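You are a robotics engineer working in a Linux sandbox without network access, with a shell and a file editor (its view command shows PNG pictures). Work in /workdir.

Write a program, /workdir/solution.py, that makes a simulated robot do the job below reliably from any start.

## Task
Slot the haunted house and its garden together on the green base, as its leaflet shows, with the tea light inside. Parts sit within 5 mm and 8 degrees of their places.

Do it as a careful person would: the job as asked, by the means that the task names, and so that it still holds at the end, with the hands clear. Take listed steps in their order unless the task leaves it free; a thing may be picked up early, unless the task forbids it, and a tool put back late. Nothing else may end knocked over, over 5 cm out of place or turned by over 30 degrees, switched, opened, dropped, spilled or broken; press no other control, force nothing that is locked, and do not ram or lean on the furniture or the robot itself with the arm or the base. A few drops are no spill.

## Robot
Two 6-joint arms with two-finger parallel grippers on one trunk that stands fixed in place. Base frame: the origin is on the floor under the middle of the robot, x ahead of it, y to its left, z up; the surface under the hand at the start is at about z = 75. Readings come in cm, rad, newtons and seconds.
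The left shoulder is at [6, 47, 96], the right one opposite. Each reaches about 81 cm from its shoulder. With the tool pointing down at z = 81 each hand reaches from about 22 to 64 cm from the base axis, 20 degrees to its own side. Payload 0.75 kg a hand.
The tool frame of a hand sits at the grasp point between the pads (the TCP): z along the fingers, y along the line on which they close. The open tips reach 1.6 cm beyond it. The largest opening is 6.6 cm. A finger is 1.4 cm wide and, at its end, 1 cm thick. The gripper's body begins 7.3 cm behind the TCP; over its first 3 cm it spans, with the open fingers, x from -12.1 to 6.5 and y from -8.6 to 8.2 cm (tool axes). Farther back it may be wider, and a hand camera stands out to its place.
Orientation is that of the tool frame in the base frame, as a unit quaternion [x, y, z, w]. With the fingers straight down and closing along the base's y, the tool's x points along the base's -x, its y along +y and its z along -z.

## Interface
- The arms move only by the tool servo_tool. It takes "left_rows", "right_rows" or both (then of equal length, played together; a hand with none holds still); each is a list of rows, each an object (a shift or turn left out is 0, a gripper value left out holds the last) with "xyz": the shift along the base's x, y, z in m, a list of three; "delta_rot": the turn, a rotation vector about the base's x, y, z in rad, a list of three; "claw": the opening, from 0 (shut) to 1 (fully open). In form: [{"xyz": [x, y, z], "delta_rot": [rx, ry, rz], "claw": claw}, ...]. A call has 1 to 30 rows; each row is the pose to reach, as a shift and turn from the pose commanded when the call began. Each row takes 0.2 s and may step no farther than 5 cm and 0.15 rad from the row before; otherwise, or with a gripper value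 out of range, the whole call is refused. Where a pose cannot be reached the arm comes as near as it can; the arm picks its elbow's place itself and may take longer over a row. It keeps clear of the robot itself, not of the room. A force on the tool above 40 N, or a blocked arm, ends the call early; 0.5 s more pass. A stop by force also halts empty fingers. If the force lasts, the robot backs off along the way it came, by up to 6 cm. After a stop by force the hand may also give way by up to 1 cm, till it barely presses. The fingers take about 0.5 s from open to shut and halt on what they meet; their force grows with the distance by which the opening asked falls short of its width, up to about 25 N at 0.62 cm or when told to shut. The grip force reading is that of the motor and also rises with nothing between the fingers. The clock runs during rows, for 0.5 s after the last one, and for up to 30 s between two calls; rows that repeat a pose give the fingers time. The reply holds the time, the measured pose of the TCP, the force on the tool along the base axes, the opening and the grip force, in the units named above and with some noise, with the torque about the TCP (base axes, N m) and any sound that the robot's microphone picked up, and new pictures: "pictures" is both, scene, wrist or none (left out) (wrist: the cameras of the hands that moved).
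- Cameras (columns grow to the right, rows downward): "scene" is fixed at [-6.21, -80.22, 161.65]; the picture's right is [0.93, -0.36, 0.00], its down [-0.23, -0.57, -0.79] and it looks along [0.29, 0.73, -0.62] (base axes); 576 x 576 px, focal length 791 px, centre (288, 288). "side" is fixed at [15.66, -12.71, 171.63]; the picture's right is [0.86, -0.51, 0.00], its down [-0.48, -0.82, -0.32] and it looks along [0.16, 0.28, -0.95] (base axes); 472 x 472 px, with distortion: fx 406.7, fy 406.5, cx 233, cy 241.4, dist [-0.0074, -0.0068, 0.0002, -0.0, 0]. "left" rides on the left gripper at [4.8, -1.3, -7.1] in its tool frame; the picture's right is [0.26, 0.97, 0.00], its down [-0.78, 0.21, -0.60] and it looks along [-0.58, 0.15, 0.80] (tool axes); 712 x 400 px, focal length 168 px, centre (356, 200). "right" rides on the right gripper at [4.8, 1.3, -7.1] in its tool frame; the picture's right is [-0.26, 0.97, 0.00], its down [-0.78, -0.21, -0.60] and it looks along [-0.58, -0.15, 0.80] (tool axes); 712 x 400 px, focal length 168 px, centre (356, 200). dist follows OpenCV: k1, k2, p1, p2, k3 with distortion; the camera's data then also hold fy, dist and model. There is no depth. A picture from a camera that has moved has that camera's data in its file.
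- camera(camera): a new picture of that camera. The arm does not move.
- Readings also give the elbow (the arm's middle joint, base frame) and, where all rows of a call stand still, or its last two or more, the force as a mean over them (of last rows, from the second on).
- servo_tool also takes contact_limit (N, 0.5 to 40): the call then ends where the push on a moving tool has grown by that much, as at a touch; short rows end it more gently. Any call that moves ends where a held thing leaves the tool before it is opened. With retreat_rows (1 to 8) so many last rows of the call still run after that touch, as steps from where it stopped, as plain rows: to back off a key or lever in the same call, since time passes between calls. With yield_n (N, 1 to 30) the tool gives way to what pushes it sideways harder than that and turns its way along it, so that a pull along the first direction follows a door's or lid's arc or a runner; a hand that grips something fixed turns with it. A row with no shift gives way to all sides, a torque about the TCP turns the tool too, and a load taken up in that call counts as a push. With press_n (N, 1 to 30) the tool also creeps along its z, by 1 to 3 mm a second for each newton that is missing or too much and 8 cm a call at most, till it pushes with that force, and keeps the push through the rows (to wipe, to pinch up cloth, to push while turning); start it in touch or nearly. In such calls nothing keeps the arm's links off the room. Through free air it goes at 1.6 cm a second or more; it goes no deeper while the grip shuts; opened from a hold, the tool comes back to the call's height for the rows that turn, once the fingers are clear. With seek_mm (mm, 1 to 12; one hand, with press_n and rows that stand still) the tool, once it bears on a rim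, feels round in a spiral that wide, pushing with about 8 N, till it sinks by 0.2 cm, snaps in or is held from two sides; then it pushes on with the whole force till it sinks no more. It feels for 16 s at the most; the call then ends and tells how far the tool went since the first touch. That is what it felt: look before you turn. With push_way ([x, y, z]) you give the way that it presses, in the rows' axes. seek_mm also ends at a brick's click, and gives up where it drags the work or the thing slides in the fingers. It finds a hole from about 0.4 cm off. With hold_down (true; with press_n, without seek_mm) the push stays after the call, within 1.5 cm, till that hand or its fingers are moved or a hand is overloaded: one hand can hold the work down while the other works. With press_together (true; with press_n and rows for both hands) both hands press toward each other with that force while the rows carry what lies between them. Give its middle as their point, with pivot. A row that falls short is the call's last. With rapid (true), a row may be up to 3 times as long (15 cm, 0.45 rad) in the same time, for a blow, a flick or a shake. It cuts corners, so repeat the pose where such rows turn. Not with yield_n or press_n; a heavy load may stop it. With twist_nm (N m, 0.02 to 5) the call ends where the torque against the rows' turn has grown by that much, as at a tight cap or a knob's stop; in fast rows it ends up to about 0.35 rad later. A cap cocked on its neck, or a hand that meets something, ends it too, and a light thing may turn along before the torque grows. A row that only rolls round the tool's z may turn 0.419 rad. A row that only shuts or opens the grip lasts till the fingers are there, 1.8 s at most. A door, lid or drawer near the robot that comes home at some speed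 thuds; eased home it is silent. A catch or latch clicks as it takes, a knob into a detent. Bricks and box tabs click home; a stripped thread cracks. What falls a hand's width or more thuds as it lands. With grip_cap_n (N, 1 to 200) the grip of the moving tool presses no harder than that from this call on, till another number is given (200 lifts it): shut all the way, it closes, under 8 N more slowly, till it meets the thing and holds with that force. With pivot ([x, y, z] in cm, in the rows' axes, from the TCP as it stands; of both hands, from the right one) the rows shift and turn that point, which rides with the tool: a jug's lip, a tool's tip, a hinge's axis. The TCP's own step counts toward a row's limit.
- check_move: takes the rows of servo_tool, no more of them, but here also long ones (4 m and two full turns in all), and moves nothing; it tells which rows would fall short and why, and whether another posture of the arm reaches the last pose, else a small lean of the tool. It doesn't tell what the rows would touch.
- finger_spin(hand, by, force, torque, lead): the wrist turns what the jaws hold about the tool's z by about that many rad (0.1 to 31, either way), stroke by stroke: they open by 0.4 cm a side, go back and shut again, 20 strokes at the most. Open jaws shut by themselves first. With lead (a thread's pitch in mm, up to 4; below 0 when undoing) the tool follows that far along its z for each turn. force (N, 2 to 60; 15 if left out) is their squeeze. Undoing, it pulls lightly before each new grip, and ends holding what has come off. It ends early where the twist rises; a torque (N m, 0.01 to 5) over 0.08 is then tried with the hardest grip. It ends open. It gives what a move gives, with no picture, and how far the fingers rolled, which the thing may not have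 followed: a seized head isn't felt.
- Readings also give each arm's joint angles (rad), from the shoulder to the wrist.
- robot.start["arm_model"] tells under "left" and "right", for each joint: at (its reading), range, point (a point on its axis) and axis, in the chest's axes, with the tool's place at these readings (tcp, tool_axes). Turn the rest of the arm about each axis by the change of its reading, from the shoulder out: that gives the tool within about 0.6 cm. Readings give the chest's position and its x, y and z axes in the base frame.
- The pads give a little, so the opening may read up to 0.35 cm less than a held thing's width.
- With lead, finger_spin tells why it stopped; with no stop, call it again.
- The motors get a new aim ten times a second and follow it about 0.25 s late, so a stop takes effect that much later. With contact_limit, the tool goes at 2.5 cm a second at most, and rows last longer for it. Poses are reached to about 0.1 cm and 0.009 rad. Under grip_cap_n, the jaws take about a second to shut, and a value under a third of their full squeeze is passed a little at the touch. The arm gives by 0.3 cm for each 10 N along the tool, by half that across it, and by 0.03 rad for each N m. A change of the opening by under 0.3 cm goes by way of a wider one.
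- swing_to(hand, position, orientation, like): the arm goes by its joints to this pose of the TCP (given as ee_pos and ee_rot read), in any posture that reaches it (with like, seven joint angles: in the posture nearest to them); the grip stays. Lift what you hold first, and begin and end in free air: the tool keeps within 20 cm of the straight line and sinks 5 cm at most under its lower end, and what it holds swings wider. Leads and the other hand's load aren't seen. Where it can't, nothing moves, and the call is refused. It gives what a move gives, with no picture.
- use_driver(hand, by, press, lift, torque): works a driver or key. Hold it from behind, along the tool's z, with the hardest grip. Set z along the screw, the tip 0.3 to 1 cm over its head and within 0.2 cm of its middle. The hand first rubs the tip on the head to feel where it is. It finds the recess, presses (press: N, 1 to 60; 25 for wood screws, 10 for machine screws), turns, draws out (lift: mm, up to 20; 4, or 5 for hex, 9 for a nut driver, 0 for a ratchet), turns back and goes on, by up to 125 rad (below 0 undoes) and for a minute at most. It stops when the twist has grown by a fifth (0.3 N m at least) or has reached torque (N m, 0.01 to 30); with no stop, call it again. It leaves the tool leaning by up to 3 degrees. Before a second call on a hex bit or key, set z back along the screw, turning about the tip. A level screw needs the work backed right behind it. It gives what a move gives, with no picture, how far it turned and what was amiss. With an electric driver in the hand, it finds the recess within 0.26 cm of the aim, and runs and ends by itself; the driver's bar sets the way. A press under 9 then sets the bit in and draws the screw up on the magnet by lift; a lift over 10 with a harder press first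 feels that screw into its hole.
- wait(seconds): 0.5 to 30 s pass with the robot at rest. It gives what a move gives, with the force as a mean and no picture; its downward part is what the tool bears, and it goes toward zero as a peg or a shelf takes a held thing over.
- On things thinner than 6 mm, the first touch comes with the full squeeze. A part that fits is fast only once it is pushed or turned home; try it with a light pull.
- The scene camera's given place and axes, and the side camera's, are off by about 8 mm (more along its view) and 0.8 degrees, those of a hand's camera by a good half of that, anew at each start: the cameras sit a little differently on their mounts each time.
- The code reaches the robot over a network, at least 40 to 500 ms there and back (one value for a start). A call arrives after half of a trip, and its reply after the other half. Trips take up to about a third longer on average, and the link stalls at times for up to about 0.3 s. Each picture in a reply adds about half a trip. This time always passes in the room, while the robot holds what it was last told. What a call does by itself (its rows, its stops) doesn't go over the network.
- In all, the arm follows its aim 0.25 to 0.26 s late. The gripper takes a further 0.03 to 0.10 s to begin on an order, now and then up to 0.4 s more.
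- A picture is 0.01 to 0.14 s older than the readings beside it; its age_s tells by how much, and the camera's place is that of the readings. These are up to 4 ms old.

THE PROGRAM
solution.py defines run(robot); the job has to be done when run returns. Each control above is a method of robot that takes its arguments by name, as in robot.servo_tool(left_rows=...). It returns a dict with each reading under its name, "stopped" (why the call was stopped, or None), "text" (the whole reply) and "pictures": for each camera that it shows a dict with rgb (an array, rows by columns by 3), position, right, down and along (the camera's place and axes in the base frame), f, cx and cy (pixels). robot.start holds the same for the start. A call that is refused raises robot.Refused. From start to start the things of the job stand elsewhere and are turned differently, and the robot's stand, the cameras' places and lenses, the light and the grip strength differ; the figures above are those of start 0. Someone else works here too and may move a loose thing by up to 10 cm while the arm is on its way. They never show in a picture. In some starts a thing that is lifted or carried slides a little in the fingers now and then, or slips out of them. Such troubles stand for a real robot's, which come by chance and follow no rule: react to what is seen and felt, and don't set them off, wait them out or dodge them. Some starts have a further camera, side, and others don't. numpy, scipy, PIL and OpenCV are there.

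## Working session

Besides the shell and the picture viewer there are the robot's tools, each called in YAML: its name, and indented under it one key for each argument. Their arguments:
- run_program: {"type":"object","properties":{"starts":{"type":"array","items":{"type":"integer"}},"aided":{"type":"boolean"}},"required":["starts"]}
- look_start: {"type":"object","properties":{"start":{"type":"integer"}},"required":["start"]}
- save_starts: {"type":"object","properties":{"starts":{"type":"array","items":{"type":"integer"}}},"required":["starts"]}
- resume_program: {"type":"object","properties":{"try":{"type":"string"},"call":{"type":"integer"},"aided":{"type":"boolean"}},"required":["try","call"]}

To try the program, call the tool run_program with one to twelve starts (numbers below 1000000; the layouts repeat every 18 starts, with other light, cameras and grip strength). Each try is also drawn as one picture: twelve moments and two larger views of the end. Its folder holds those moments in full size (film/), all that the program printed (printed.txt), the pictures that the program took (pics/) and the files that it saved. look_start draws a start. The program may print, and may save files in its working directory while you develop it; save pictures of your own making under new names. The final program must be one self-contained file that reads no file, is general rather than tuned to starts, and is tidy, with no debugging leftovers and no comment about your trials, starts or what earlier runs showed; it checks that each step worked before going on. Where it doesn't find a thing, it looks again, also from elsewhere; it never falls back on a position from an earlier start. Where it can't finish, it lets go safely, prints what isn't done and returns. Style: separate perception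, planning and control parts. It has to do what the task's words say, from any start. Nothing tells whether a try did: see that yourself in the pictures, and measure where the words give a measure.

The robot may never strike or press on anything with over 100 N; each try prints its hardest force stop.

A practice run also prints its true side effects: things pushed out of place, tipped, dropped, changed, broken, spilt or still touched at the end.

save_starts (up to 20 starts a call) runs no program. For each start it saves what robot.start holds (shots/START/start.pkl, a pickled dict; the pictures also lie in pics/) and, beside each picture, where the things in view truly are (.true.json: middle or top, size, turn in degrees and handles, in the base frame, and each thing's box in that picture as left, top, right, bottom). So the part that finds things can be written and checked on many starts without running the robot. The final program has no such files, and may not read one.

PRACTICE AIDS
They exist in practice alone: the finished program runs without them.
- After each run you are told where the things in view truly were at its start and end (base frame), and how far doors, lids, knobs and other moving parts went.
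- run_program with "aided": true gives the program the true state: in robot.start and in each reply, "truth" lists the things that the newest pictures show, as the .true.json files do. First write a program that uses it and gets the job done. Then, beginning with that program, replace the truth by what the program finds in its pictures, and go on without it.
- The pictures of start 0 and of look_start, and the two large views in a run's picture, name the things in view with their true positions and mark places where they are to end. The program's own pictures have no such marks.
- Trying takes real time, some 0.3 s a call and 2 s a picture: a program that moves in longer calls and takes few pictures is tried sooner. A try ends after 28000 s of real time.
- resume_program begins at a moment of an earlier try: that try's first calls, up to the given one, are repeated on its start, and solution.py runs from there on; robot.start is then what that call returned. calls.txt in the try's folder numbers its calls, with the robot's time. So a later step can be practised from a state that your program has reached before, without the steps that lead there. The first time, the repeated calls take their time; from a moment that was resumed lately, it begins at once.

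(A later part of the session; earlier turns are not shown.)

```bash
cd /workdir; cat dev/src/m2*.py
```

```text
# ==================================================================================================
# Perception
# ==================================================================================================

JOINT_OFFSET = np.radians([0.6, 0.6, 0.6, 1.6, 1.6, 4.5])
JOINT_DRIFT = 0.0015
MOUNT_ERROR = spread(0.3, 0.4)
IN_SLOT = spread((0.02, 0.05, 0.04), (0.5, 1.2, 0.5))
SEATED = spread(0.06, 0.8)
JOSTLED = spread((0.03, 0.1, 0.02), (0.3, 1.5, 0.3))
NEAR = 0.4


def eye(side):
    return side + " eye"


def tone(rgb, black=12):
    """Log brightness and two log colour ratios; differences near the black level count little."""
    logs = np.log(np.maximum(rgb, 0) + black)
    return np.stack([logs.mean(-1), logs[..., 0] - logs[..., 1], logs[..., 2] - logs[..., 1]], -1)


def shaded(materials, rise):
    """The colours of materials on faces whose normals have this upward part."""
    return COLOURS[materials] * (0.62 + 0.38 * np.maximum(rise, -0.2))[..., None]


def lens_of(picture):
    return (float(picture["f"]), np.array([picture["cx"], picture["cy"]]) - 0.5,
            np.array(picture["rgb"].shape[1::-1]))


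def blur_of(rgb):
    """The width in pixels of a sharp edge in this picture, as the search for edges will see it."""
    fine, coarse = (np.hypot(*np.gradient(cv2.GaussianBlur(rgb.mean(2), (0, 0), width))) for width in (0.6, 2))
    ridges = (coarse > np.percentile(coarse, 97)) & (fine >= 0.9 * cv2.dilate(fine, np.ones((3, 3))))
    ratio = np.percentile(fine[ridges] / coarse[ridges], 30)
    return float(np.clip(np.sqrt((4 - 0.6 ** 2) / max(ratio ** 2 - 1, 1)), 0.7, 1.4))


class View:
    """The picture of one hand's camera, or a planned one, with the readings that belong to it."""

    def __init__(self, world, side, picture=None):
        self.side, self.joints, self.gaps = side, dict(world.joints), dict(world.gaps)
        self.focal, self.middle, self.size = world.lens[side]
        self.rgb = None if picture is None else world.balanced(side, picture["rgb"].astype(np.float32))
        self.blur = 1.0 if picture is None else blur_of(self.rgb)

    def project(self, points):
        return points[..., :2] / np.maximum(points[..., 2:], NEAR) * self.focal + self.middle

    def holds(self, pixels, margin=0):
        return ((pixels >= margin) & (pixels <= self.size - 1 - margin)).all(-1)

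    def sample(self, pixels):
        pixels = pixels.astype(np.float32)
        return cv2.remap(self.rgb, pixels[..., 0], pixels[..., 1], cv2.INTER_LINEAR,
                         borderMode=cv2.BORDER_REPLICATE)


class World:
    """A Kalman filter over the poses of all things, the arms' joint errors and the camera mounts.

    Each thing has a pose in its parent: the table (None), another thing or a hand.
    """

    def __init__(self, start):
        chest = np.round(start["chest position"])
        self.chains = {side: Chain(start["arm_model"][side], chest) for side in SIDES}
        self.lens = {side: lens_of(start["pictures"][side]) for side in SIDES}
        self.joints, self.gaps, self.seen_at = {}, {}, {}
        self.parent, self.local, self.gain = {}, {}, {}
        self.offset = {side: np.zeros(6) for side in SIDES}
        self.drift = {side: np.zeros(6) for side in SIDES}
        names = [*SIDES, *(side + " drift" for side in SIDES), *map(eye, SIDES), *SHAPES]
        self.index = {name: slice(6 * k, 6 * k + 6) for k, name in enumerate(names)}
        self.cov = np.zeros((6 * len(names), 6 * len(names)))
        for side in SIDES:
            self.loosen(side, JOINT_OFFSET)
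            self.loosen(side + " drift", np.full(6, JOINT_DRIFT))
            self.put(eye(side), side, CAMERA_MOUNT[side], MOUNT_ERROR)
        self.read(start)

    def copy(self):
        twin = copy.copy(self)
        for name in ("parent", "local", "index", "offset", "drift", "cov", "joints", "gaps"):
            setattr(twin, name, getattr(self, name).copy())
        return twin

    def adopt(self, twin):
        self.__dict__.update(twin.__dict__)

    def read(self, reply):
        for side in SIDES:
            self.joints[side] = np.array(reply[side + "_joint angles"])[Chain.JOINTS]
            self.gaps[side] = reply[side + "_finger_gap"]

    def balanced(self, side, rgb):
        """A picture with its camera's exposure and cast taken out, as judged by the base's green."""
        pixels = rgb[::3, ::3].reshape(-1, 3)
        red, green, blue = pixels.T
        lawn = pixels[(green > 70) & (green > 1.06 * red) & (green > 1.45 * blue) & (green < 2.4 * blue)]
        if len(lawn) > 400:
            gain = COLOURS[GREEN] / np.median(lawn, axis=0)
            self.gain[side] = 0.6 * self.gain.get(side, gain) + 0.4 * gain
        return rgb * self.gain.get(side, np.float32(1))

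    def things(self):
        return [name for name in SHAPES if name in self.local]

    def held(self, side):
        return next((name for name in self.things() if self.parent[name] == side), None)

    def supposing(self, side, joints):
        """A copy of the world in which an arm has truly got to these joints."""
        twin = self.copy()
        twin.joints[side] = joints - self.error(side)
        return twin

    def put(self, name, parent, local, doubt, about=np.eye(4)):
        """Sets a pose afresh, with deviations along the axes of the frame `about` in the thing."""
        self.parent[name], self.local[name] = parent, local
        self.cov[self.index[name], :] = self.cov[:, self.index[name]] = 0
        self.loosen(name, doubt, about)

    def loosen(self, name, doubt, about=np.eye(4)):
        carry = adjoint(about)
        self.cov[self.index[name], self.index[name]] += carry @ np.diag(doubt ** 2) @ carry.T

    def attach(self, name, parent):
        """Gives a thing another parent and leaves it where it is."""
        rows, span = self.relative_rows(name, parent), self.index[name]
        self.parent[name], self.local[name] = parent, self.within(name, parent)
        self.cov[span, :] = rows @ self.cov
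        self.cov[:, span] = self.cov @ rows.T

    def swap(self, first, second):
        """Exchanges the names of two things that are alike."""
        for table in (self.parent, self.local, self.index):
            table[first], table[second] = table[second], table[first]

    def centre(self, name):
        return apply(self.frame(name), SHAPES[name].centre)

    def forget(self, name):
        self.local.pop(name, None)
        self.parent.pop(name, None)

    def age(self):
        """Lets the part of the joint errors that depends on posture fade with the arms' travel."""
        for side in SIDES:
            travel = np.abs(self.joints[side] - self.seen_at.get(side, self.joints[side]))
            keep = np.exp(-travel.max() / 0.4) * np.where(travel > 0, 0.93, 0.99)
            rows = self.index[side + " drift"]
            self.drift[side] = self.drift[side] * keep
            self.cov[rows, :] *= keep[:, None]
            self.cov[:, rows] *= keep
            self.loosen(side + " drift", JOINT_DRIFT * np.sqrt(1 - keep ** 2))
            self.seen_at[side] = self.joints[side]

    def error(self, side):
        """What has to be added to an arm's joint readings."""
        return self.offset[side] + self.drift[side]

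    def true_joints(self, side, view=None):
        return (view or self).joints[side] + self.error(side)

    def frame(self, name, view=None):
        """The pose in the base frame, now or at the time of a view."""
        if name is None:
            return np.eye(4)
        if name in SIDES:
            return self.chains[name].forward(self.true_joints(name, view))
        return self.frame(self.parent[name], view) @ self.local[name]

    def within(self, name, other, view=None):
        return inverse(self.frame(other, view)) @ self.frame(name, view)

    def _twist_rows(self, name, view):
        rows = np.zeros((6, len(self.cov)))
        while name is not None and name not in SIDES:
            rows[:, self.index[name]] = adjoint(self.frame(name, view))
            name = self.parent[name]
        if name is not None:
            twists = self.chains[name].twists(self.true_joints(name, view))
            rows[:, self.index[name]] = rows[:, self.index[name + " drift"]] = twists
        return rows

    def relative_rows(self, name, other, view=None):
        """How the state moves a thing, in its own frame, as seen from another."""
        rows = self._twist_rows(name, view) - self._twist_rows(other, view)
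        return adjoint(inverse(self.frame(name, view))) @ rows

    def nudge(self, change):
        for side in SIDES:
            self.offset[side] = self.offset[side] + change[self.index[side]]
            self.drift[side] = self.drift[side] + change[self.index[side + " drift"]]
        for name in self.local:
            self.local[name] = self.local[name] @ from_twist(change[self.index[name]])

    def absorb(self, rows, twist, information):
        """Takes in a fitted relative twist, which already honours the prior, and its information."""
        gain = self.cov @ rows.T
        prior = rows @ gain + 1e-12 * np.eye(6)
        self.nudge(gain @ np.linalg.solve(prior, twist))
        self.cov = self.cov - gain @ np.linalg.solve(np.eye(6) + information @ prior, information) @ gain.T
        self.cov = (self.cov + self.cov.T) / 2

    def solids(self, name, view=None):
        """The solids of a thing or of a hand's fingers, with their poses in its frame."""
        if name in SIDES:
            return finger_solids((view or self).gaps[name])
        return [(solid, np.eye(4)) for solid in SHAPES[name].solids]

    def scene(self, view):
        """All that the camera of a view may see, as (name, solid, pose in the base frame)."""
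        items = [(None, STAND, np.eye(4))]
        for name in [*self.things(), *SIDES]:
            frame = self.frame(name, view)
            items += [(name, solid, frame @ local) for solid, local in self.solids(name, view)]
        for side in SIDES:
            if side != view.side:
                frame = self.frame(side, view)
                items += [(side, solid, frame) for solid in (*PALM, CAMERA_HOUSING[side])]
                items.append((side, FOREARM, self.chains[side].forearm(self.true_joints(side, view))))
        return items


def clipped(loop):
    """The part of a polygon, in a camera's frame, that lies in front of the camera."""
    kept = []
    for start, end in zip(np.roll(loop, 1, 0), loop):
        if (start[2] > NEAR) != (end[2] > NEAR):
            kept.append(start + (end - start) * (NEAR - start[2]) / (end[2] - start[2]))
        if end[2] > NEAR:
            kept.append(end)
    return np.array(kept)


def render(view, camera, items, pixels, fineness=3):
    """For each pixel: the index of the item that shows there (or -1), its material, rise and depth."""
    item_at, material = np.full(len(pixels), -1), np.full(len(pixels), OPEN)
    rise, depth = np.ones(len(pixels)), np.full(len(pixels), np.inf)
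    rays = np.c_[(pixels - view.middle) / view.focal, np.ones(len(pixels))]
    to_camera = inverse(camera)
    for index, (_, solid, frame) in enumerate(items):
        relative = to_camera @ frame
        corners = apply(relative, solid.corners)
        if corners[:, 2].max() <= NEAR:
            continue
        whole, flat = corners[:, 2].min() > NEAR, view.project(corners)
        chosen = np.arange(len(pixels))
        if whole:
            (left, top), (right, bottom) = flat.min(0), flat.max(0)
            chosen = np.flatnonzero((pixels[:, 0] >= left) & (pixels[:, 0] <= right) &
                                    (pixels[:, 1] >= top) & (pixels[:, 1] <= bottom))
        if not len(chosen):
            continue
        origin = pixels[chosen].min(0) - 1
        cells = np.round((pixels[chosen] - origin) * fineness).astype(int)
        canvas = np.zeros(cells.max(0)[::-1] + 2, np.uint8)
        lens = inverse(relative)[:3, 3]
        height = solid.normal @ lens - solid.offset
        order = np.lexsort((-np.linalg.norm(solid.centre - lens, axis=1) * (solid.layer == SIDE_LAYER),
                            solid.layer))
        for face in order[height[order] > 0]:
            span = slice(solid.first[face], solid.first[face + 1])
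            loop = flat[span] if whole else clipped(corners[span])
            if len(loop):
                loop = loop if whole else view.project(loop)
                cv2.fillPoly(canvas, [np.round((loop - origin) * fineness * 8).astype(np.int32)],
                             int(face) + 1, shift=3)
        faces = canvas[cells[:, 1], cells[:, 0]].astype(int) - 1
        chosen, faces = chosen[faces >= 0], faces[faces >= 0]
        slope = -((solid.normal @ relative[:3, :3].T)[faces] * rays[chosen]).sum(1)
        distance = np.clip(height[faces] / np.maximum(slope, 1e-6), corners[:, 2].min(), corners[:, 2].max())
        nearer = distance < depth[chosen]
        chosen, faces = chosen[nearer], faces[nearer]
        depth[chosen], item_at[chosen], material[chosen] = distance[nearer], index, solid.material[faces]
        rise[chosen] = (solid.normal @ frame[2, :3])[faces]
    return item_at, material, rise, depth


@dataclass
class Edges:
    """Points on the visible edges of one thing, and the colours expected on their two sides."""

    pixel: np.ndarray
    normal: np.ndarray
    rows: np.ndarray
    weight: np.ndarray
    colour: np.ndarray
    known: np.ndarray


PROBES = np.array([-3.4, -2.6, -1.85, -1.1, -0.4, 0.4, 1.1, 1.85, 2.6, 3.4])
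BORDERS = (PROBES[1:] + PROBES[:-1]) / 2
INSIDE = len(PROBES) // 2 - 1


def blurred_edges(colour, blur):
    """From the colours at the probes: where an edge shows through the blur, its contrast, and the
    shares that the probes have in the colours to its two sides."""
    offsets, steps = np.linspace(-1, 1, 21), np.diff(colour, axis=1)
    slope = np.exp(-0.5 * ((offsets[:, None] - BORDERS) / blur) ** 2) @ steps
    peak = np.linalg.norm(slope, axis=2).argmax(1)
    steepest = slope[np.arange(len(peak)), peak]
    contrast = np.linalg.norm(steepest, axis=1)
    contrast *= (abs(offsets[peak]) < 0.95) & ((steepest * steps[:, INSIDE]).sum(1) > 0.45 * contrast ** 2)
    flanks = offsets[peak, None, None] + [[-1.5], [1.5]]
    return offsets[peak], contrast, np.diff(ndtr((np.r_[-99, BORDERS, 99] - flanks) / blur))


def visible_edges(world, view, name):
    """Where the model expects clear edges of a thing; `rows` tells how its twist shifts each."""
    items, camera = world.scene(view), world.frame(eye(view.side), view)
    to_camera, pieces = inverse(camera), []
    for index, (owner, solid, frame) in enumerate(items):
        if owner == name and solid.material[0] != HIDDEN:
            relative = to_camera @ frame
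            facing = solid.normal @ inverse(relative)[:3, 3] > solid.offset
            chosen = facing[solid.edge_face] & (solid.material[solid.edge_face] != OPEN)
            pieces.append(np.c_[apply(relative, solid.edge_point[chosen]),
                                solid.edge_step[chosen] @ relative[:3, :3].T,
< truncated lines 329-395 >
...nalg.cholesky(prior).T
        twists, widths = np.r_[twists, draws], [3.0, 2.2, 1.5] + widths
    for width in widths:
        pull = fits * np.exp(-0.5 * ((places - (twists @ rows.T)[..., None]) / width) ** 2)
        total = pull.sum(2) + CLUTTER
        match = 1 - CLUTTER / total
        likelihood = np.log(total / CLUTTER) @ weight - 0.5 * ((twists @ stiffness) * twists).sum(1)
        if width < 2 and len(twists) > 12:
            best = np.argsort(-likelihood)[:max(12, len(twists) // 2)]
            twists, pull, total, match, likelihood = (
                array[best] for array in (twists, pull, total, match, likelihood))
        information = ((match * weight) @ squares).reshape(-1, 6, 6) / width ** 2
        demand = ((pull * places).sum(2) / total * weight) @ rows / width ** 2
        twists = np.linalg.solve(information + stiffness, demand[..., None])[..., 0]
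    best = likelihood.argmax()
    return twists[best], information[best], match[best], likelihood[best]


@dataclass
class Sighting:
    """How many edges of a thing a view should show, and which share of them it does."""

    amount: float = 0.0
    share: float = 0.0

    def __bool__(self):
        return bool(self.amount >= 6 and self.share >= 0.42 + 1.2 / self.amount)

    @property
    def clear(self):
        return bool(self) and self.share > CLEAR


def pooled(sightings):
    amount = sum(sighting.amount for sighting in sightings)
    return Sighting(amount, sum(sighting.amount * sighting.share for sighting in sightings) / (amount + 1e-9))


def track(world, view, name):
    """Fits a thing's edges to a view; where they fit, the world learns from it."""
    rows = world.relative_rows(name, eye(view.side), view)
    prior = rows @ world.cov @ rows.T + 1e-12 * np.eye(6)
    gain = world.cov @ rows.T @ np.linalg.inv(prior)
    twist, trial, sighting = np.zeros(6), world, Sighting()
    for attempt in range(5):
        edges = visible_edges(trial, view, name)
        if edges.weight.sum() < 4:
            return Sighting(edges.weight.sum())
        doubt = np.percentile(np.sqrt(((edges.rows @ prior) * edges.rows).sum(1)), 80)
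        reach = int(np.clip(2.5 * doubt / (1 + attempt) + 2, 3, 22))
        places, fits = edge_candidates(view, edges, reach)
        explore = int(min(25 * doubt, 120)) if doubt > 0.8 and attempt < 2 else 0
        fitted, information, match, _ = fit_twist(
            edges, places + (edges.rows @ twist)[:, None], fits, prior, twist, explore)
        shift, twist = np.abs(edges.rows @ (fitted - twist)).mean(), fitted
        sighting = Sighting(edges.weight.sum(), match @ edges.weight / edges.weight.sum())
        if shift < 0.45:
            break
        trial = world.copy()
        trial.nudge(gain @ twist)
    if sighting:
        world.absorb(rows, twist, information @ np.linalg.inv(np.eye(6) + MODEL_ERROR @ information))
    return sighting


def track_best(world, views, name, trials, enough):
    """Fits a thing in each (handicap, world) of `trials` till it fits well enough, and adopts the best."""
    results = []
    for handicap, trial in trials:
        sightings = [track(trial, view, name) for view in views]
        results.append((any(sightings), pooled(sightings).share - handicap, trial, sightings))
        if any(sightings) and pooled(sightings).share > enough:
            break
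    seen, _, trial, sightings = max(results, key=lambda result: result[:2])
    if seen:
        world.adopt(trial)
    return sightings


def track_base(world, views):
    """Fits the base, which is loose and may have been pushed a little."""
    pushed = world.copy()
    pushed.loosen("base", spread((0.5, 0.5, 0.01), (0.02, 0.02, 1.5)))
    return track_best(world, views, "base", ((0.0, world.copy()), (0.08, pushed)), 0.72)


def pinch_frame(world, name):
    """The tool's axes at the finger tips, in the frame of a held part."""
    return inverse(world.local[name]) @ pose(*TIP)


def measure_grip(world, views, name):
    """Finds how a part sits in the fingers, where it may have slid or turned. Returns whether it was seen."""
    pinch, trials = pinch_frame(world, name), []
    across = 2.0 if SHAPES[name].round or edgewise(name, pinch) else 0.3
    for turn, slack in ((0, 1), (0, 3), (-20, 3), (20, 3), (-40, 3), (40, 3)):
        trial = world.copy()
        trial.local[name] = pose(*TIP, pitch=turn) @ pose(*-TIP) @ world.local[name]
        trial.loosen(name, slack * spread((0.2, 0.01, 0.2), (across, 3, across)), pinch)
        trials.append((0.04 * (slack - 1), trial))
    return any(track_best(world, views, name, trials, CLEAR))


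BOARDS = ("base", "wall rack", "garden rack")
BENCH = np.array([(17.0, -40.0), (72.0, 52.0)])
COLOUR_SPREAD = np.array([0.34, 0.11, 0.12])


def ground(world, spots):
    """The height of the table, or of the board on it, at these places."""
    spots = np.c_[np.atleast_2d(spots)[:, :2], np.zeros(len(np.atleast_2d(spots)))]
    height = np.full(len(spots), TABLE_Z)
    for name in BOARDS:
        if name in world.local:
            local = apply(inverse(world.frame(name)), spots)[:, :2]
            height[(np.abs(local) < SHAPES[name].corners.max(0)[:2]).all(1)] = TABLE_Z + BOARD
    return height


def bedded(world, shape, frame):
    """The pose to which a shape settles from about this one, where it may lie across a board's edge."""
    for _ in range(2):
        points = apply(frame, shape.points[::2])
        middle = points.mean(0)
        rise, along_x, along_y = linprog(
            [1, 0, 0], -np.c_[np.ones(len(points)), (points - middle)[:, :2]], points[:, 2] - ground(world, points),
            bounds=[(None, None), (-0.3, 0.3), (-0.3, 0.3)]).x
        frame = from_twist([*middle + rise * UP, along_y, -along_x, 0]) @ moved(frame, -middle)
    return frame


class Evidence:
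    """How much better than by chance, or by the known things, a material explains each pixel."""

    def __init__(self, world, view):
        self.view, self.maps = view, {}
        self.camera = world.frame(eye(view.side), view)
        self.tones = tone(cv2.GaussianBlur(view.rgb, (0, 0), 0.7))
        cells = np.clip((self.tones - [2.4, -1.6, -1.6]) / COLOUR_SPREAD, 0, 31.9).astype(int)
        counts = np.bincount((cells @ [1024, 32, 1]).ravel(), minlength=32 ** 3).reshape(32, 32, 32)
        density = gaussian_filter(counts / counts.sum(), 0.8)[tuple(np.moveaxis(cells, -1, 0))]
        pixels = np.stack(np.meshgrid(*(np.arange(0, size, 2) + 0.5 for size in view.size)), -1)
        _, material, rise, depth = (
            found.reshape(pixels.shape[:2]).repeat(2, 0).repeat(2, 1)
            for found in render(view, self.camera, world.scene(view), pixels.reshape(-1, 2), 1))
        self.depth = cv2.erode(depth.astype(np.float32), np.ones((3, 3)))
        expected, explained = tone(shaded(material, rise)), 0
        for shift in ((0, 0), (3, 0), (-3, 0), (0, 3), (0, -3)):
            known = np.roll(material != OPEN, shift, (0, 1))
            explained = np.maximum(explained, known * self._density(np.roll(expected, shift, (0, 1))))
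        self.chance = density + explained + 2e-4 + 0.01 * (material == PAPER)

    def _density(self, expected):
        return np.exp(-0.5 * (((self.tones - expected) / COLOUR_SPREAD) ** 2).sum(-1)) / 15.7

    def map(self, material, rise):
        if (material, rise) not in self.maps:
            density = self._density(tone(shaded(material, np.array(rise))))
            self.maps[material, rise] = np.log(0.2 + np.minimum(0.8 * density / self.chance, 12))
        return self.maps[material, rise]

    def weigh(self, skin, rest, shifts, floor=-np.inf):
        """The evidence for a surface in this pose at each of these shifts, and its visible area."""
        points, normals = apply(rest, skin[:, :3]), skin[:, 3:6] @ rest[:3, :3].T
        result = np.zeros((2, len(shifts)))
        looks = np.where(normals[:, 2] > -0.8, 3 * skin[:, 6] + np.round(2 * np.maximum(normals[:, 2], 0)), -1)
        for look in np.unique(looks[looks >= 0]).astype(int):
            chosen = looks == look
            rays = (points[chosen] + (shifts - self.camera[:3, 3])[:, None]).astype(np.float32)
            seen = rays @ self.camera[:3, :3].astype(np.float32)
            pixels = self.view.project(seen)
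            column, row = np.moveaxis(np.clip(pixels + 0.5, 0, self.view.size - 1).astype(int), -1, 0)
            weight = np.maximum(-(unit(rays) * normals[chosen]).sum(2), 0) * skin[chosen, 7]
            weight *= self.view.holds(pixels) & (seen[..., 2] > 2) & (seen[..., 2] < self.depth[row, column] + 0.8)
            evidence = np.maximum(self.map(look // 3, look % 3 / 2)[row, column], floor)
            result += (weight * evidence).sum(1), weight.sum(1)
        return result


def contents(world, name):
    """The parts that stand in a board, or that come in it, with their places."""
    if name in world.local:
        return {part: world.local[part] for part in world.things() if world.parent[part] == name}
    return {plate: place for plate, (rack, place) in RACKED.items() if rack == name}


def full_skin(name, riders):
    """The surface of a thing together with that of its contents."""
    skins = [SHAPES[name].skin]
    for part, place in riders.items():
        skin = SHAPES[part].skin[::4]
        skins.append(np.c_[apply(place, skin[:, :3]), skin[:, 3:6] @ place[:3, :3].T, skin[:, 6], 12 * skin[:, 7]])
    return np.concatenate(skins)


def thinned(skin, count):
    return skin[np.random.default_rng(0).permutation(len(skin))[:count]]


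def likely_poses(world, evidences, name, skin, bounds, decoys, most=5):
    """The poses on the bench, within these bounds, in which a thing best explains the colours."""
    shape, found = SHAPES[name], []
    pitch = np.clip(shape.radius / 12, 0.3, 1.0)
    spots = np.stack(np.meshgrid(*(np.arange(low, high, pitch) for low, high in bounds.T)), -1).reshape(-1, 2)
    spots = np.c_[spots, np.full(len(spots), TABLE_Z) if name in BOARDS else ground(world, spots)]
    rough = sum(evidence.weigh(thinned(skin, 50), resting(shape, shape.rests[0], yaw), spots[::2], 0)[0]
                for evidence in evidences for yaw in ((0,) if shape.round else (0, 90)))
    near = np.zeros(len(spots), bool)
    for decoy in decoys:
        rough[np.linalg.norm((spots[::2] - decoy)[:, :2], axis=1) < 3] = -1
    for _ in range(4):
        distance = np.linalg.norm(spots - spots[::2][rough.argmax()], axis=1)
        near |= distance < 0.25 * shape.radius + 1.5 * pitch
        rough[distance[::2] < 0.5 * shape.radius + 1] = -1
    skin = thinned(skin, 220)
    for tip in shape.rests:
        for yaw in np.arange(0, 360 if tip or not shape.round else 1, 20 if shape.round else 8):
            rest = resting(shape, tip, yaw)
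            total = sum(evidence.weigh(skin, rest, spots[near])[0] for evidence in evidences)
            found += [(total[k], moved(rest, spots[near][k])) for k in np.argsort(-total)[:8]]
    if shape.kind in ("plate", "roof"):
        around = np.array(list(itertools.product(np.arange(-1.5, 1.6, 0.5), np.arange(-1.5, 1.6, 0.5), [0])))
        for _, frame in sorted(found, key=lambda entry: -entry[0])[:120:3]:
            if np.ptp(ground(world, apply(frame, shape.corners))):
                frame = bedded(world, shape, frame)
                total = sum(evidence.weigh(skin, frame, around)[0] for evidence in evidences)
                found.append((total.max(), bedded(world, shape, moved(frame, around[total.argmax()]))))
    kept = []
    for total, frame in sorted(found, key=lambda entry: -entry[0]):
        if len(kept) < most and total > 0 and all(
                mismatch(shape, frame, other) > 0.4 * shape.radius for other in kept):
            kept.append(frame)
    return kept


def mismatch(shape, first, second):
    """How far two poses of a shape are apart at most, apart from its symmetry."""
    points = shape.corners * [0, 0, 1] if shape.round else shape.corners
    return min(np.linalg.norm(apply(first @ pose(yaw=yaw), points) - apply(second, points), axis=1).max()
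               for yaw in ((0,) if shape.kind == "fixture" else (0, 180)))


def lay(world, name, frame, shift=0.3, turn=5.0):
    """Enters a thing as lying at about this pose."""
    shape = SHAPES[name]
    centre = pose(*apply(frame, shape.centre))
    steady = shape.kind not in ("pumpkin", "plate") and angle_between(frame[:3, 2], UP) < 1.5
    wobble = 0.08 if steady else 4.0 if shape.round else 2.5
    doubt = spread((shift, shift, 0.02 + 0.03 * wobble), (wobble, wobble, turn))
    world.put(name, None, frame, doubt, inverse(frame) @ centre)


def overlaps(world, name, decoys):
    """Whether a thing lies where another of its kind does, or a decoy."""
    twins = [world.centre(thing) for thing in world.things() if thing != name and SHAPES[thing] is SHAPES[name]]
    return any(np.linalg.norm(spot - world.centre(name)) < 2 for spot in [*twins, *decoys])


def find(world, views, name, around=None, guesses=(), least=0.45, decoys=()):
    """Searches views for a thing and enters it if it is there.

    It is sought lying on the bench, near `around` or anywhere, and at each (parent, pose) of `guesses`,
    but not at the spots of `decoys`. The `least` share of its edges has to show, and more where its
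    colours speak less for it.
    """
    shape, riders, blank = SHAPES[name], contents(world, name), world.copy()
    for thing in (name, *riders):
        blank.forget(thing)
    bounds = BENCH if around is None else np.clip(around[:2] + [[-13], [13]], *BENCH)
    skin, evidences, best = full_skin(name, riders), [Evidence(blank, view) for view in views], (0.0, None)
    lying = [(None, frame) for frame in likely_poses(blank, evidences, name, skin, bounds, decoys)]
    for parent, local in [*guesses, *lying]:
        trial = blank.copy()
        if parent is None:
            lay(trial, name, local, np.clip(shape.radius / 16, 0.3, 1.0), 12 if shape.round else 4)
        else:
            trial.put(name, parent, local, spread(0.25, 3))
        for part, place in riders.items():
            trial.put(part, name, place, IN_SLOT)
        sightings = [track(trial, view, name) for view in views]
        amount = pooled(sightings).amount
        matched = sum(sighting.amount * sighting.share for sighting in sightings if sighting)
        for evidence in evidences:
            evidence.camera = trial.frame(eye(evidence.view.side), evidence.view)
        total, area = sum(evidence.weigh(skin, trial.frame(name), np.zeros((1, 3)))[:, 0] for evidence in evidences)
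        needed = max(least, 0.68 - 0.5 * total / (area + 1e-9))
        if matched > max(needed * amount, 4 * shape.radius) and not overlaps(trial, name, decoys):
            best = max(best, ((total + 0.4 * area) * (matched / amount) ** 2, trial), key=lambda entry: entry[0])
    if best[1] is not None:
        world.adopt(best[1])
    return best[1] is not None
```

```bash
cd /workdir; for s in 57 59 61 70; do echo "#### $s"; grep -nE "^[a-z ]+: |=====|STOP|TEXT" runs/025_start$s/trace.txt | cut -c1-170 | head -60; done; cat dev/hooks.py
```

```text
#### 57
65:[56 238s] ===== tea light 
90:tea light: the fingers did not shut on it
102:tea light: it lies otherwise than it did
155:tea light: it lies otherwise than it did
241:tea light: it was not found
242:[211 959s] ===== forked tree 
247:forked tree: it lies otherwise than it did
300:[281 1124s] ===== tall tree 
354:[356 1296s] ===== gravestone 
370:[376 1348s]    STOP stopped in row 1 (left hand): the force on the tool changed by as much as was asked; the commanded pose now li
379:[384 1360s] ===== ghost 
401:ghost: the place is out of reach
405:ghost: the place is out of reach
423:[453 1516s] ===== moon 
445:[484 1567s] ===== first pumpkin 
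467:[510 1659s]    STOP stopped in row 1 (right hand): the force on the tool changed by as much as was asked; the commanded pose now l
560:first pumpkin: it was not found
561:[600 1985s] ===== second pumpkin 
581:[626 2041s]    TEXT right hand out of reach, approached as far as the arm can: row 2 (row 2: the arm would meet the robot's body; short by 0.8 cm and 0.0 rad)
584:[629 2046s]    TEXT right hand out of reach, approached as far as the arm can: row 2 (row 2: the arm would meet the robot's body; short by 0.3 cm and 0.0 rad)
587:[632 2050s]    TEXT right hand out of reach, approached as far as the arm can: row 2 (row 2: the arm would meet the robot's body; short by 0.6 cm and 0.0 rad)
590:second pumpkin: it has turned in the fingers
626:second pumpkin: the place is out of reach
671:[738 2313s]    STOP stopped in row 1 (right hand): the force on the tool changed by as much as was asked; the commanded pose now l
683:second pumpkin: it has turned in the fingers
685:second pumpkin: no way was found to put it down
687:second pumpkin: no way was found to put it down
689:second pumpkin: no way was found to put it down
690:[759 2363s]    STOP stopped in row 12 (right hand): the force on the tool changed by as much as was asked; the commanded pose now 
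693:[761 2366s] ===== gate 
717:[795 2432s] ===== first fence 
741:[824 2505s] ===== second fence 
757:[853 2567s]    STOP stopped in row 1 (left hand): the force on the tool changed by as much as was asked; the commanded pose now li
761:[854 2569s]    STOP stopped in row 2 (left hand): the force on the tool changed by as much as was asked; the commanded pose now li
#### 59
46:[42 192s] ===== tea light 
69:[68 259s] ===== door wall 
92:[101 326s] ===== rear wall 
114:[126 378s] ===== first side wall 
143:[173 463s] ===== second side wall 
171:[215 537s] ===== roof 
180:roof: it is not in the fingers
195:[244 613s]    TEXT left hand out of reach, approached as far as the arm can: row 3 (row 3: the arm is stretched; short by 0.5 cm and 0.122 rad)
211:[267 659s] ===== bat 
280:bat: it does not go in
321:bat: it does not go in
360:bat: it does not go in
398:bat: it does not go in
440:bat: it does not go in
482:bat: it does not go in
515:[729 1474s]    STOP stopped in row 1 (left hand): the force on the tool changed by as much as was asked; the commanded pose now li
522:bat: it does not go in
524:[738 1495s]    STOP stopped in row 11 (left hand): the force on the tool changed by as much as was asked; the commanded pose now l
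527:[740 1498s] ===== forked tree 
573:[797 1629s] ===== tall tree 
574:tall tree: no grip was found for it
579:tall tree: no grip was found for it
584:tall tree: no grip was found for it
589:tall tree: no grip was found for it
594:tall tree: no grip was found for it
599:tall tree: no grip was found for it
604:tall tree: no grip was found for it
609:tall tree: no grip was found for it
610:[825 1726s] ===== gravestone 
655:[887 1874s] ===== ghost 
679:[922 1954s] ===== moon 
702:[954 2012s] ===== first pumpkin 
738:first pumpkin: no grip was found for it
743:first pumpkin: no grip was found for it
748:first pumpkin: no grip was found for it
753:first pumpkin: no grip was found for it
758:first pumpkin: no grip was found for it
763:first pumpkin: no grip was found for it
768:first pumpkin: no grip was found for it
769:[1026 2237s] ===== second pumpkin 
825:[1094 2406s] ===== gate 
849:[1128 2482s] ===== first fence 
864:first fence: it has turned in the fingers
879:[1168 2570s] ===== second fence 
#### 61
29:[14 86s] ===== tea light 
52:[43 171s] ===== door wall 
74:[69 224s] ===== rear wall 
98:[99 282s] ===== first side wall 
126:[142 366s] ===== second side wall 
154:[185 445s] ===== roof 
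181:[215 504s] ===== bat 
230:[276 650s] ===== forked tree 
265:forked tree: the arm did not get through
269:forked tree: the arm did not get through
273:forked tree: the arm did not get through
277:forked tree: the arm did not get through
281:forked tree: the arm did not get through
285:forked tree: the arm did not get through
289:forked tree: the arm did not get through
290:[337 1213s]    STOP stopped in row 9 (left hand): the force on the tool changed by as much as was asked; the commanded pose now li
293:[339 1218s] ===== gravestone 
318:[377 1297s] ===== ghost 
346:[420 1389s] ===== moon 
360:[441 1430s]    STOP stopped in row 1 (right hand): the force on the tool changed by as much as was asked; the commanded pose now l
368:[451 1444s] ===== first pumpkin 
427:[522 1638s] ===== second pumpkin 
456:[565 1738s] ===== gate 
501:[634 1883s] ===== first fence 
524:[670 1970s] ===== second fence 
#### 70
36:[23 115s] ===== tea light 
37:tea light: no grip was found for it
43:tea light: no grip was found for it
70:[58 204s] ===== door wall 
94:[91 270s] ===== rear wall 
117:[119 320s] ===== first side wall 
127:first side wall: the place is out of reach
130:first side wall: the place is out of reach
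133:first side wall: the place is out of reach
136:first side wall: the place is out of reach
139:first side wall: the place is out of reach
162:[176 426s] ===== second side wall 
190:[214 492s] ===== roof 
217:[253 561s] ===== bat 
244:[292 633s] ===== forked tree 
297:[367 793s] ===== tall tree 
348:[441 955s] ===== gravestone 
394:[505 1098s] ===== ghost 
409:[531 1158s]    STOP stopped in row 1 (right hand): the force on the tool changed by as much as was asked; the commanded pose now l
418:[542 1173s] ===== moon 
448:[581 1242s] ===== first pumpkin 
477:[622 1337s] ===== second pumpkin 
506:[662 1432s] ===== gate 
529:[694 1498s] ===== first fence 
553:[729 1570s] ===== second fence 
_wrap(Job, 'take', lambda s, n, t: f"{n} {t.side} lean {angle_between((t.source @ t.grip)[:3,2], -UP):.0f} pinch {apply(t.grip, TIP)} at {t.source[:3,3]} tilt {angle_between(t.source[:3,2], UP):.0f} -> {t.place.parent} {t.place.final}")
_wrap(Job, 'put', lambda s, n, p: f"{n} {s.world.parent[n]} {p.parent} {p.final} {p.local[:3,3]}")
_wrap(Job, 'sits', None, lambda s, r, w: f"{r} h {w.height():.2f} {np.array(deviation(w.name, s.world.frame(w.name), w.place.frame(s.world)))} {(inverse(w.place.frame(s.world)) @ s.world.frame(w.name))[:3,3]}")
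_wrap(Job, 'enter', None, lambda s, r, w, e: f"{w.name} e {e} aside {w.aside} h {w.height():.2f} off {s.arms.miss(w.side, w.tool(w.height()), w.foot())[:2]} F {s.arms.push(w.side):.1f}")
_lower0 = Job.lower
def _lower(s, w, floor, force):
    _S['steps'] = []; _S['way'] = w
    try: _lower0(s, w, floor, force)
    finally: say(f"  lower {w.name} floor {floor} force {force}: " + ' '.join(_S.pop('steps')))
Job.lower = _lower
_wrap(Job, 'true_up', lambda s, w: _rel(s.world.within(w.name, 'base')), lambda s, r, w: _rel(s.world.within(w.name, 'base')))
_wrap(Job, 'search', lambda s, *a: a)
_wrap(Job, 'survey', lambda s: '', lambda s, r: '\n'.join(f"{n} {_rel(s.world.frame(n))}" for n in s.world.things() if n not in RACKED) + f"\n{ {k: np.degrees(v) for k, v in s.world.offset.items()} }")
_wrap(Job, 'park', lambda s, a: a)
_wrap(Arms, 'grip', None, lambda s, r, side, gap: f"{gap:.2f} gap {s.world.gaps[side]} force {s.reply[side + '_gripper_force']}")
_settle0 = Arms.settle
def _settle(s, side, tool, about, *a, **k):
    n = _S['n']; r = _settle0(s, side, tool, about, *a, **k); m = s.miss(side, tool, about)
    say(f"    settle {_S['n'] - n} calls -> {r:.1f} {m[:3]} {np.degrees(m[3:])}"); return r
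Arms.settle = _settle
_line0 = Arms.line
def _line(s, side, tool, *b, **k):
    a = s.world.frame(side); r = _line0(s, side, tool, *b, **k)
    if 'steps' in _S: _S['steps'].append(f"{_S['way'].height():.2f}({s.push(side):.0f}){'' if r else '!'}")
    elif k or not r: say(f"    line {r} asked {tool[:3,3] - a[:3,3]} got {s.world.frame(side)[:3,3] - a[:3,3]} force {s.reply[side + '_wrist_force']} gap {s.world.gaps[side]}")
    return r
Arms.line = _line
_wrap(Job, 'review', lambda s, n: '', lambda s, r, n: r)
_dip0 = Arms.dip
def _dip(s, side, depth, **k):
    a = s.world.frame(side); r = _dip0(s, side, depth, **k)
    say(f"    dip {r} asked {depth:.2f} got {s.world.frame(side)[:3,3] - a[:3,3]} force {s.reply[side + '_wrist_force']}")
    return r
Arms.dip = _dip
```

```bash
cd /workdir; sed -n 230,292p runs/025_start61/trace.txt | cut -c1-260; echo; sed -n 30,60p runs/025_start70/trace.txt | cut -c1-260; sed -n 117,161p runs/025_start70/trace.txt | cut -c1-260
```

```text
[276 650s] ===== forked tree 
[276 650s] take forked tree right lean 9 pinch [ 0.   -1.75  6.3 ] at [49.35 -9.96 76.42] tilt 0 -> base False
[276 650s] park left
[279 664s]    look r: base (236, 0.75) F (70, 0.9)  in base [  9.4  -22.37  -0.02] [-0.    0.02 -6.51] 
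[280 667s]     settle 1 calls -> 0.4 [ 0.04 -0.08 -0.03] [0.2  0.15 0.2 ]
[281 671s]     line True asked [ 0.08 -0.04 -4.07] got [-0.1  -0.08 -3.88] force [0.4, 0.8, 2.5] gap 1.87
[282 672s]     settle 1 calls -> 0.8 [-0.   -0.09 -0.06] [-0.63  0.17 -0.4 ]
[283 673s]   grip -> 0.00 gap 0.28 force 33.1
[285 676s]     line True asked [0.  0.  1.6] got [-0.   -0.02  1.28] force [0.8, 0.3, -2.3] gap 0.28
[287 679s]    look r: base (280, 0.81) F (130, 0.86)  in base [  9.57 -22.28   4.51] [ 0.27 -0.91 -6.89] tip [0.01 1.79 5.95] lean 9 True 
[287 679s] put forked tree right base False [-7.4 -7.8 -0. ]
[291 704s]    look l: base (352, 0.78) F (74, 0.81) | r: base (274, 0.84) F (114, 0.82)  in base [-7.55 -7.95  3.72] [-0.38  0.01  0.24] tip [0.01 1.74 6.07] lean 9 True 
[296 713s]     settle 5 calls -> 1.1 [0.05 0.03 0.24] [-0.53 -0.58 -0.56]
[297 714s]    look r: base (298, 0.84) F (125, 0.83)  in base [-7.34 -7.82  1.37] [0.69 0.22 0.43] tip [0.02 1.79 5.97] lean 9 True [('r', 'leaflet', (70, 0.12))]
[297 714s]     settle 0 calls -> 1.0 [0.03 0.15 0.12] [-0.27 -0.5  -0.43]
[298 717s]     dip True asked 0.47 got [-0.05  0.01 -0.05] force [0.7, -0.2, 1.5]
[299 718s]     dip True asked 0.42 got [-0.04 -0.08 -0.43] force [1.6, 1.3, 1.7]
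[299 718s]     settle 0 calls -> 0.5 [0.06 0.05 0.  ] [-0.54 -0.51 -0.34]
[299 718s]   enter -> forked tree e 1.0 aside 0 h 0.89 off [0.09 0.09] F 1.7
[304 724s]   lower forked tree floor None force 8.0: 0.42(2) -0.00(5) 0.00(7) -0.11(12) -0.09(13)
[305 726s]    look l: base (322, 0.77) F (48, 0.73) | r: base (307, 0.85) F (114, 0.79)  in base [-7.37 -7.76 -0.1 ] [-0.28  0.3   0.15] tip [0.01 1.82 6.05] lean 11 True 
[305 726s]   sits -> True h -0.10 [0.13 0.44] [ 0.03  0.04 -0.1 ]
[307 732s]   grip -> 1.10 gap 1.09 force 0.0
[309 736s]    look l: base (343, 0.76) F (79, 0.74) | r: base (273, 0.81) F (61, 0.84)  in base [-7.41 -7.8  -0.07] [ 0.03 -0.07 -0.09] 
[309 736s] take forked tree left lean 9 pinch [0.  0.  3.4] at [31.05  2.71 76.41] tilt 0 -> base True
[309 736s] park right
[312 750s]    look l: base (250, 0.73) F (60, 0.65)  in base [-7.41 -7.82 -0.07] [-0.03 -0.11  0.03] 
[313 753s]     settle 1 calls -> 0.4 [-0.04 -0.05  0.11] [-0.14  0.08  0.03]
[314 757s]     line True asked [-0.05 -0.07 -7.1 ] got [-0.2   0.15 -7.07] force [-0.2, -1.2, 1.7] gap 1.9
[316 760s]     settle 2 calls -> 0.7 [-0.11 -0.05 -0.1 ] [0.6  0.36 0.07]
[317 762s]   grip -> 0.00 gap 0.21 force 32.5
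[319 765s]     line True asked [0.  0.  1.6] got [ 0.12 -0.3   1.43] force [0.6, -0.9, -1.8] gap 0.21
[321 768s]    look l: base (256, 0.74) F (51, 0.61)  in base [-7.17 -8.61  6.41] [-4.31 -1.55  0.62] tip [-0.    0.04  3.31] lean 6 True 
[321 768s] put forked tree left base True [ 4.3 10.   0. ]
[321 768s] park right
forked tree: the arm did not get through
[323 831s]    look l: base (235, 0.72) F (43, 0.68)  in base [-6.89 -9.03  7.21] [-4.89 -2.04  0.73] tip [-0.01  0.1   3.45] lean 6 True 
[323 831s] put forked tree left base True [ 4.3 10.   0. ]
[323 831s] park right
forked tree: the arm did not get through
[325 893s]    look l: base (246, 0.72) F (43, 0.7)  in base [-6.87 -9.01  7.27] [-4.04 -1.91  0.97] tip [-0.02  0.13  3.46] lean 7 True 
[325 893s] put forked tree left base True [ 4.3 10.   0. ]
[325 893s] park right
forked tree: the arm did not get through
[327 955s]    look l: base (241, 0.72) F (43, 0.69)  in base [-6.87 -9.03  7.26] [-4.05 -1.89  0.84] tip [-0.03  0.16  3.5 ] lean 7 True 
[327 955s] put forked tree left base True [ 4.3 10.   0. ]
[327 955s] park right
forked tree: the arm did not get through
[329 1018s]    look l: base (243, 0.73) F (43, 0.71)  in base [-6.87 -9.06  7.22] [-3.43 -1.86  0.79] tip [-0.04  0.21  3.54] lean 8 True 
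[329 1018s] put forked tree left base True [ 4.3 10.   0. ]
[329 1018s] park right
forked tree: the arm did not get through
[331 1080s]    look l: base (241, 0.72) F (44, 0.63)  in base [-6.86 -9.09  7.13] [-3.45 -1.83  0.69] tip [-0.04  0.24  3.63] lean 8 True 
[331 1080s] put forked tree left base True [ 4.3 10.   0. ]
[331 1080s] park right
forked tree: the arm did not get through
[333 1143s]    look l: base (241, 0.73) F (48, 0.64)  in base [-6.83 -9.2   6.88] [-3.78 -2.1   0.65] tip [-0.05  0.31  3.9 ] lean 7 True 
[333 1143s] put forked tree left base True [ 4.3 10.   0. ]
[333 1143s] park right
forked tree: the arm did not get through
[337 1213s]    STOP stopped in row 9 (left hand): the force on the tool changed by as much as was asked; the commanded pose now li
[337 1213s]     line False asked [ 0.    0.   -4.16] got [-0.1   0.03 -3.49] force [3.0, -1.7, 2.3] gap 0.21
[338 1215s]   grip -> 1.10 gap 1.16 force 0.0

leaflet [66.15 10.3  74.8 ] [-0.12  1.73 -0.02]
roof [59.43 15.06 79.94] [ -0.03   0.   -89.83]
tea light [61.49  4.72 75.03] [-0.04 -0.05 -6.59]
first pumpkin [ 32.39 -17.82  75.81] [-0.61 -0.05 -7.83]
second pumpkin [34.29 -9.98 75.84] [-0.07  0.38 -3.51]
{'left': array([ 0.66,  0.53, -0.96, -1.91,  1.12,  0.01]), 'right': array([ 1.91,  0.21, -0.06, -4.92, -0.81, -3.16])}
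[23 115s] ===== tea light 
tea light: no grip was found for it
[23 115s] search ('tea light', array([61.49,  4.72, 76.93]))
[25 128s]    look l: base (52, 0.85) 
[25 128s] park right
[29 139s]    look l: base (75, 0.92) 
[29 139s]    find tea light 2 True None [61.56  4.73 75.  ] [-0.   -0.02 -4.22] tilt 0 3.1s
tea light: no grip was found for it
[29 139s] search ('tea light', array([61.56,  4.73, 76.9 ]))
[31 146s]    look l: base (77, 0.92) 
[33 151s]    look l: base (212, 0.69) 
[33 151s]    find tea light 2 True None [61.53  4.72 75.04] [-0.03 -0.06  0.2 ] tilt 0 2.8s
[33 151s] take tea light left lean 45 pinch [ 0.   -0.35  2.3 ] at [61.53  4.72 75.04] tilt 0 -> base True
[35 160s]    look l: base (0, 0.0) F (80, 0.83)  in base [17.85 -4.67 -1.46] [-0.04 -0.1  -0.73] 
[36 162s]     settle 1 calls -> 0.5 [ 0.05 -0.12  0.09] [ 0.05 -0.13 -0.38]
[37 164s]     line True asked [-0.01 -0.12 -2.21] got [ 0.02 -0.11 -2.04] force [-2.7, 3.2, 2.3] gap 2.58
[38 165s]    look l: base (0, 0.0) F (76, 0.67)  in base [17.96 -4.52 -1.42] [-0.05 -0.11 -1.48] 
[38 165s]     settle 0 calls -> 0.8 [ 0.03 -0.1   0.05] [ 0.03 -0.    0.4 ]
[39 167s]   grip -> 0.00 gap 0.71 force 33.6
[41 170s]     line True asked [0.  0.  1.6] got [-0.15  0.13  0.64] force [4.2, -5.2, -4.7] gap 0.71
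[43 172s]    look l: base (0, 0.0) F (49, 0.55)  in base [17.69 -4.17  2.13] [ 1.63 -0.55 -0.8 ] tip [ 0.47 -0.13  2.29] lean 44 True 
[43 172s] put tea light left base True [ 3.   0.  -0.4]
[46 184s]    look r: base (425, 0.82) F (37, 0.86) | l: base (420, 0.82) F (57, 0.72)  in base [ 3.16 -0.2   4.35] [ -2.09   1.91 -76.51] tip [ 0.54 -0.14  2.3 ] lean 45 True 
[47 188s]     settle 1 calls -> 0.9 [ 0.01  0.05 -0.07] [-0.27  0.09  0.28]
[48 189s]    look l: base (498, 0.8) F (71, 0.6)  in base [ 3.16 -0.11  0.57] [ -0.77  -2.04 -75.21] tip [ 0.52 -0.14  2.32] lean 44 True 
[119 320s] ===== first side wall 
[119 320s] take first side wall left lean 0 pinch [0.  0.  4.7] at [48.98 34.45 75.4 ] tilt 0 -> base True
[121 327s]    look l: base (19, 0.73) F (119, 0.87)  in base [ 5.74 25.55 -1.03] [ 0.12 -0.07 -0.9 ] 
[122 330s]     settle 1 calls -> 0.6 [ 0.02  0.14 -0.12] [-0.16  0.04  0.03]
[123 332s]     line True asked [ 0.13  0.02 -2.39] got [ 0.16  0.11 -2.37] force [-0.4, 0.8, 1.6] gap 1.88
[123 332s]     settle 0 calls -> 0.5 [-0.09 -0.03  0.02] [ 0.08 -0.33  0.14]
[124 333s]   grip -> 0.00 gap 0.19 force 32.7
[126 336s]     line True asked [0.  0.  1.6] got [ 0.   -0.05  1.61] force [0.3, -0.3, -2.8] gap 0.19
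[128 338s]    look l: base (4, 0.89) F (107, 0.79)  in base [ 5.89 25.39  2.61] [-0.22 -0.57 -0.99] tip [-0.01  0.09  4.54] lean 0 True 
[128 338s] put first side wall left base True [ 3. -4.  0.]
first side wall: the place is out of reach
[130 344s]    look l: base (392, 0.8) F (112, 0.84)  in base [-0.74  0.43 13.34] [ 2.45 -1.4  90.24] tip [-0.01  0.09  4.54] lean 0 True 
[130 344s] put first side wall left base True [ 3. -4.  0.]
first side wall: the place is out of reach
[132 348s]    look l: base (385, 0.82) F (112, 0.83)  in base [-1.    0.38 13.72] [-0.21 -0.14 90.13] tip [-0.01  0.09  4.54] lean 0 True 
[132 348s] put first side wall left base True [ 3. -4.  0.]
first side wall: the place is out of reach
[134 351s]    look l: base (372, 0.83) F (113, 0.84)  in base [-1.08  0.43 13.97] [ 0.11 -0.09 89.79] tip [-0.01  0.09  4.54] lean 0 True 
[134 351s] put first side wall left base True [ 3. -4.  0.]
first side wall: the place is out of reach
[136 355s]    look l: base (370, 0.83) F (112, 0.82)  in base [-1.12  0.27 13.99] [-0.09  0.12 90.28] tip [-0.01  0.09  4.53] lean 0 True 
[136 355s] put first side wall left base True [ 3. -4.  0.]
first side wall: the place is out of reach
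[138 358s]    look l: base (385, 0.83) F (114, 0.83)  in base [-1.2   0.45 13.65] [ 0.17  0.1  89.69] tip [-0.01  0.09  4.53] lean 0 True 
[138 358s] put first side wall left base True [ 3. -4.  0.]
[143 378s]    look r: base (187, 0.73) F (91, 0.91) | l: base (374, 0.83) F (117, 0.83)  in base [-1.11  0.32 13.88] [-0.06 -0.07 90.16] tip [-0.01  0.08  4.53] lean 0 True 
[143 378s]     line False asked [ 4.18 -4.24 -0.  ] got [0. 0. 0.] force [-2.7, 3.4, -0.4] gap 0.19
[143 378s]     line False asked [ 4.18 -4.24 -0.  ] got [0. 0. 0.] force [-2.7, 3.4, -0.4] gap 0.19
[143 378s]     settle 0 calls -> 20.7 [-4.34 -4.07  0.  ] [ 0.08  0.01 -0.16]
[147 387s]     settle 4 calls -> 0.7 [ 0.05  0.05 -0.04] [0.46 0.02 0.06]
[148 388s]    look l: base (375, 0.85) F (117, 0.81)  in base [ 3.23 -4.07  7.33] [-0.89 -0.38 89.99] tip [-0.01  0.09  4.52] lean 0 True 
[149 390s]     settle 1 calls -> 0.3 [ 0.02  0.02 -0.01] [ 0.15 -0.03 -0.18]
[150 391s]     dip True asked 0.61 got [-0.05 -0.   -0.74] force [-3.5, 4.7, -0.3]
[150 391s]     settle 0 calls -> 0.9 [0.11 0.03 0.  ] [ 0.09 -0.13 -0.17]
[150 391s]   enter -> first side wall e 6.85 aside 0 h 6.62 off [ 0.08 -0.  ] F -0.3
[154 396s]   lower first side wall floor 4.75 force 8.0: 5.87(-0) 5.47(-1) 5.20(-0) 4.66(-0)
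[155 397s]    look r: base (175, 0.7) F (83, 0.84) | l: base (420, 0.86) F (111, 0.79)  in base [ 2.93 -4.08  4.76] [-0.07  0.01 90.08] tip [-0.01  0.09  4.5 ] lean 0 True 
[160 404s]     settle 5 calls -> 1.4 [0.09 0.05 0.04] [ 0.3   0.09 -0.03]
[161 406s]     dip True asked 0.56 got [-0.21  0.16 -0.99] force [0.1, -1.0, 0.6]
[161 406s]   enter -> first side wall e 3.75 aside 0 h 3.22 off [-0.02 -0.13] F 0.6
[171 417s]   lower first side wall floor None force 8.0: 3.01(1) 2.26(1) 1.94(0) 1.61(1) 0.98(1) 0.50(1) 0.41(2) -0.06(2) -0.06(8) -0.10(13)
[172 418s]    look r: base (157, 0.73) F (90, 0.81) | l: base (424, 0.86) F (110, 0.68)  in base [ 2.94 -4.06  0.03] [-0.26 -0.18 89.96] tip [-0.01  0.08  4.49] lean 0 True 
[172 418s]   sits -> True h 0.03 [0.1  0.29] [-0.06  0.06  0.03]
[174 422s]   grip -> 1.10 gap 1.07 force 0.1
[176 426s]    look r: base (168, 0.7) F (97, 0.82) | l: base (410, 0.84) F (46, 0.6)  in base [ 2.98 -4.07  0.01] [-0.45 -0.1  90.26] 
```

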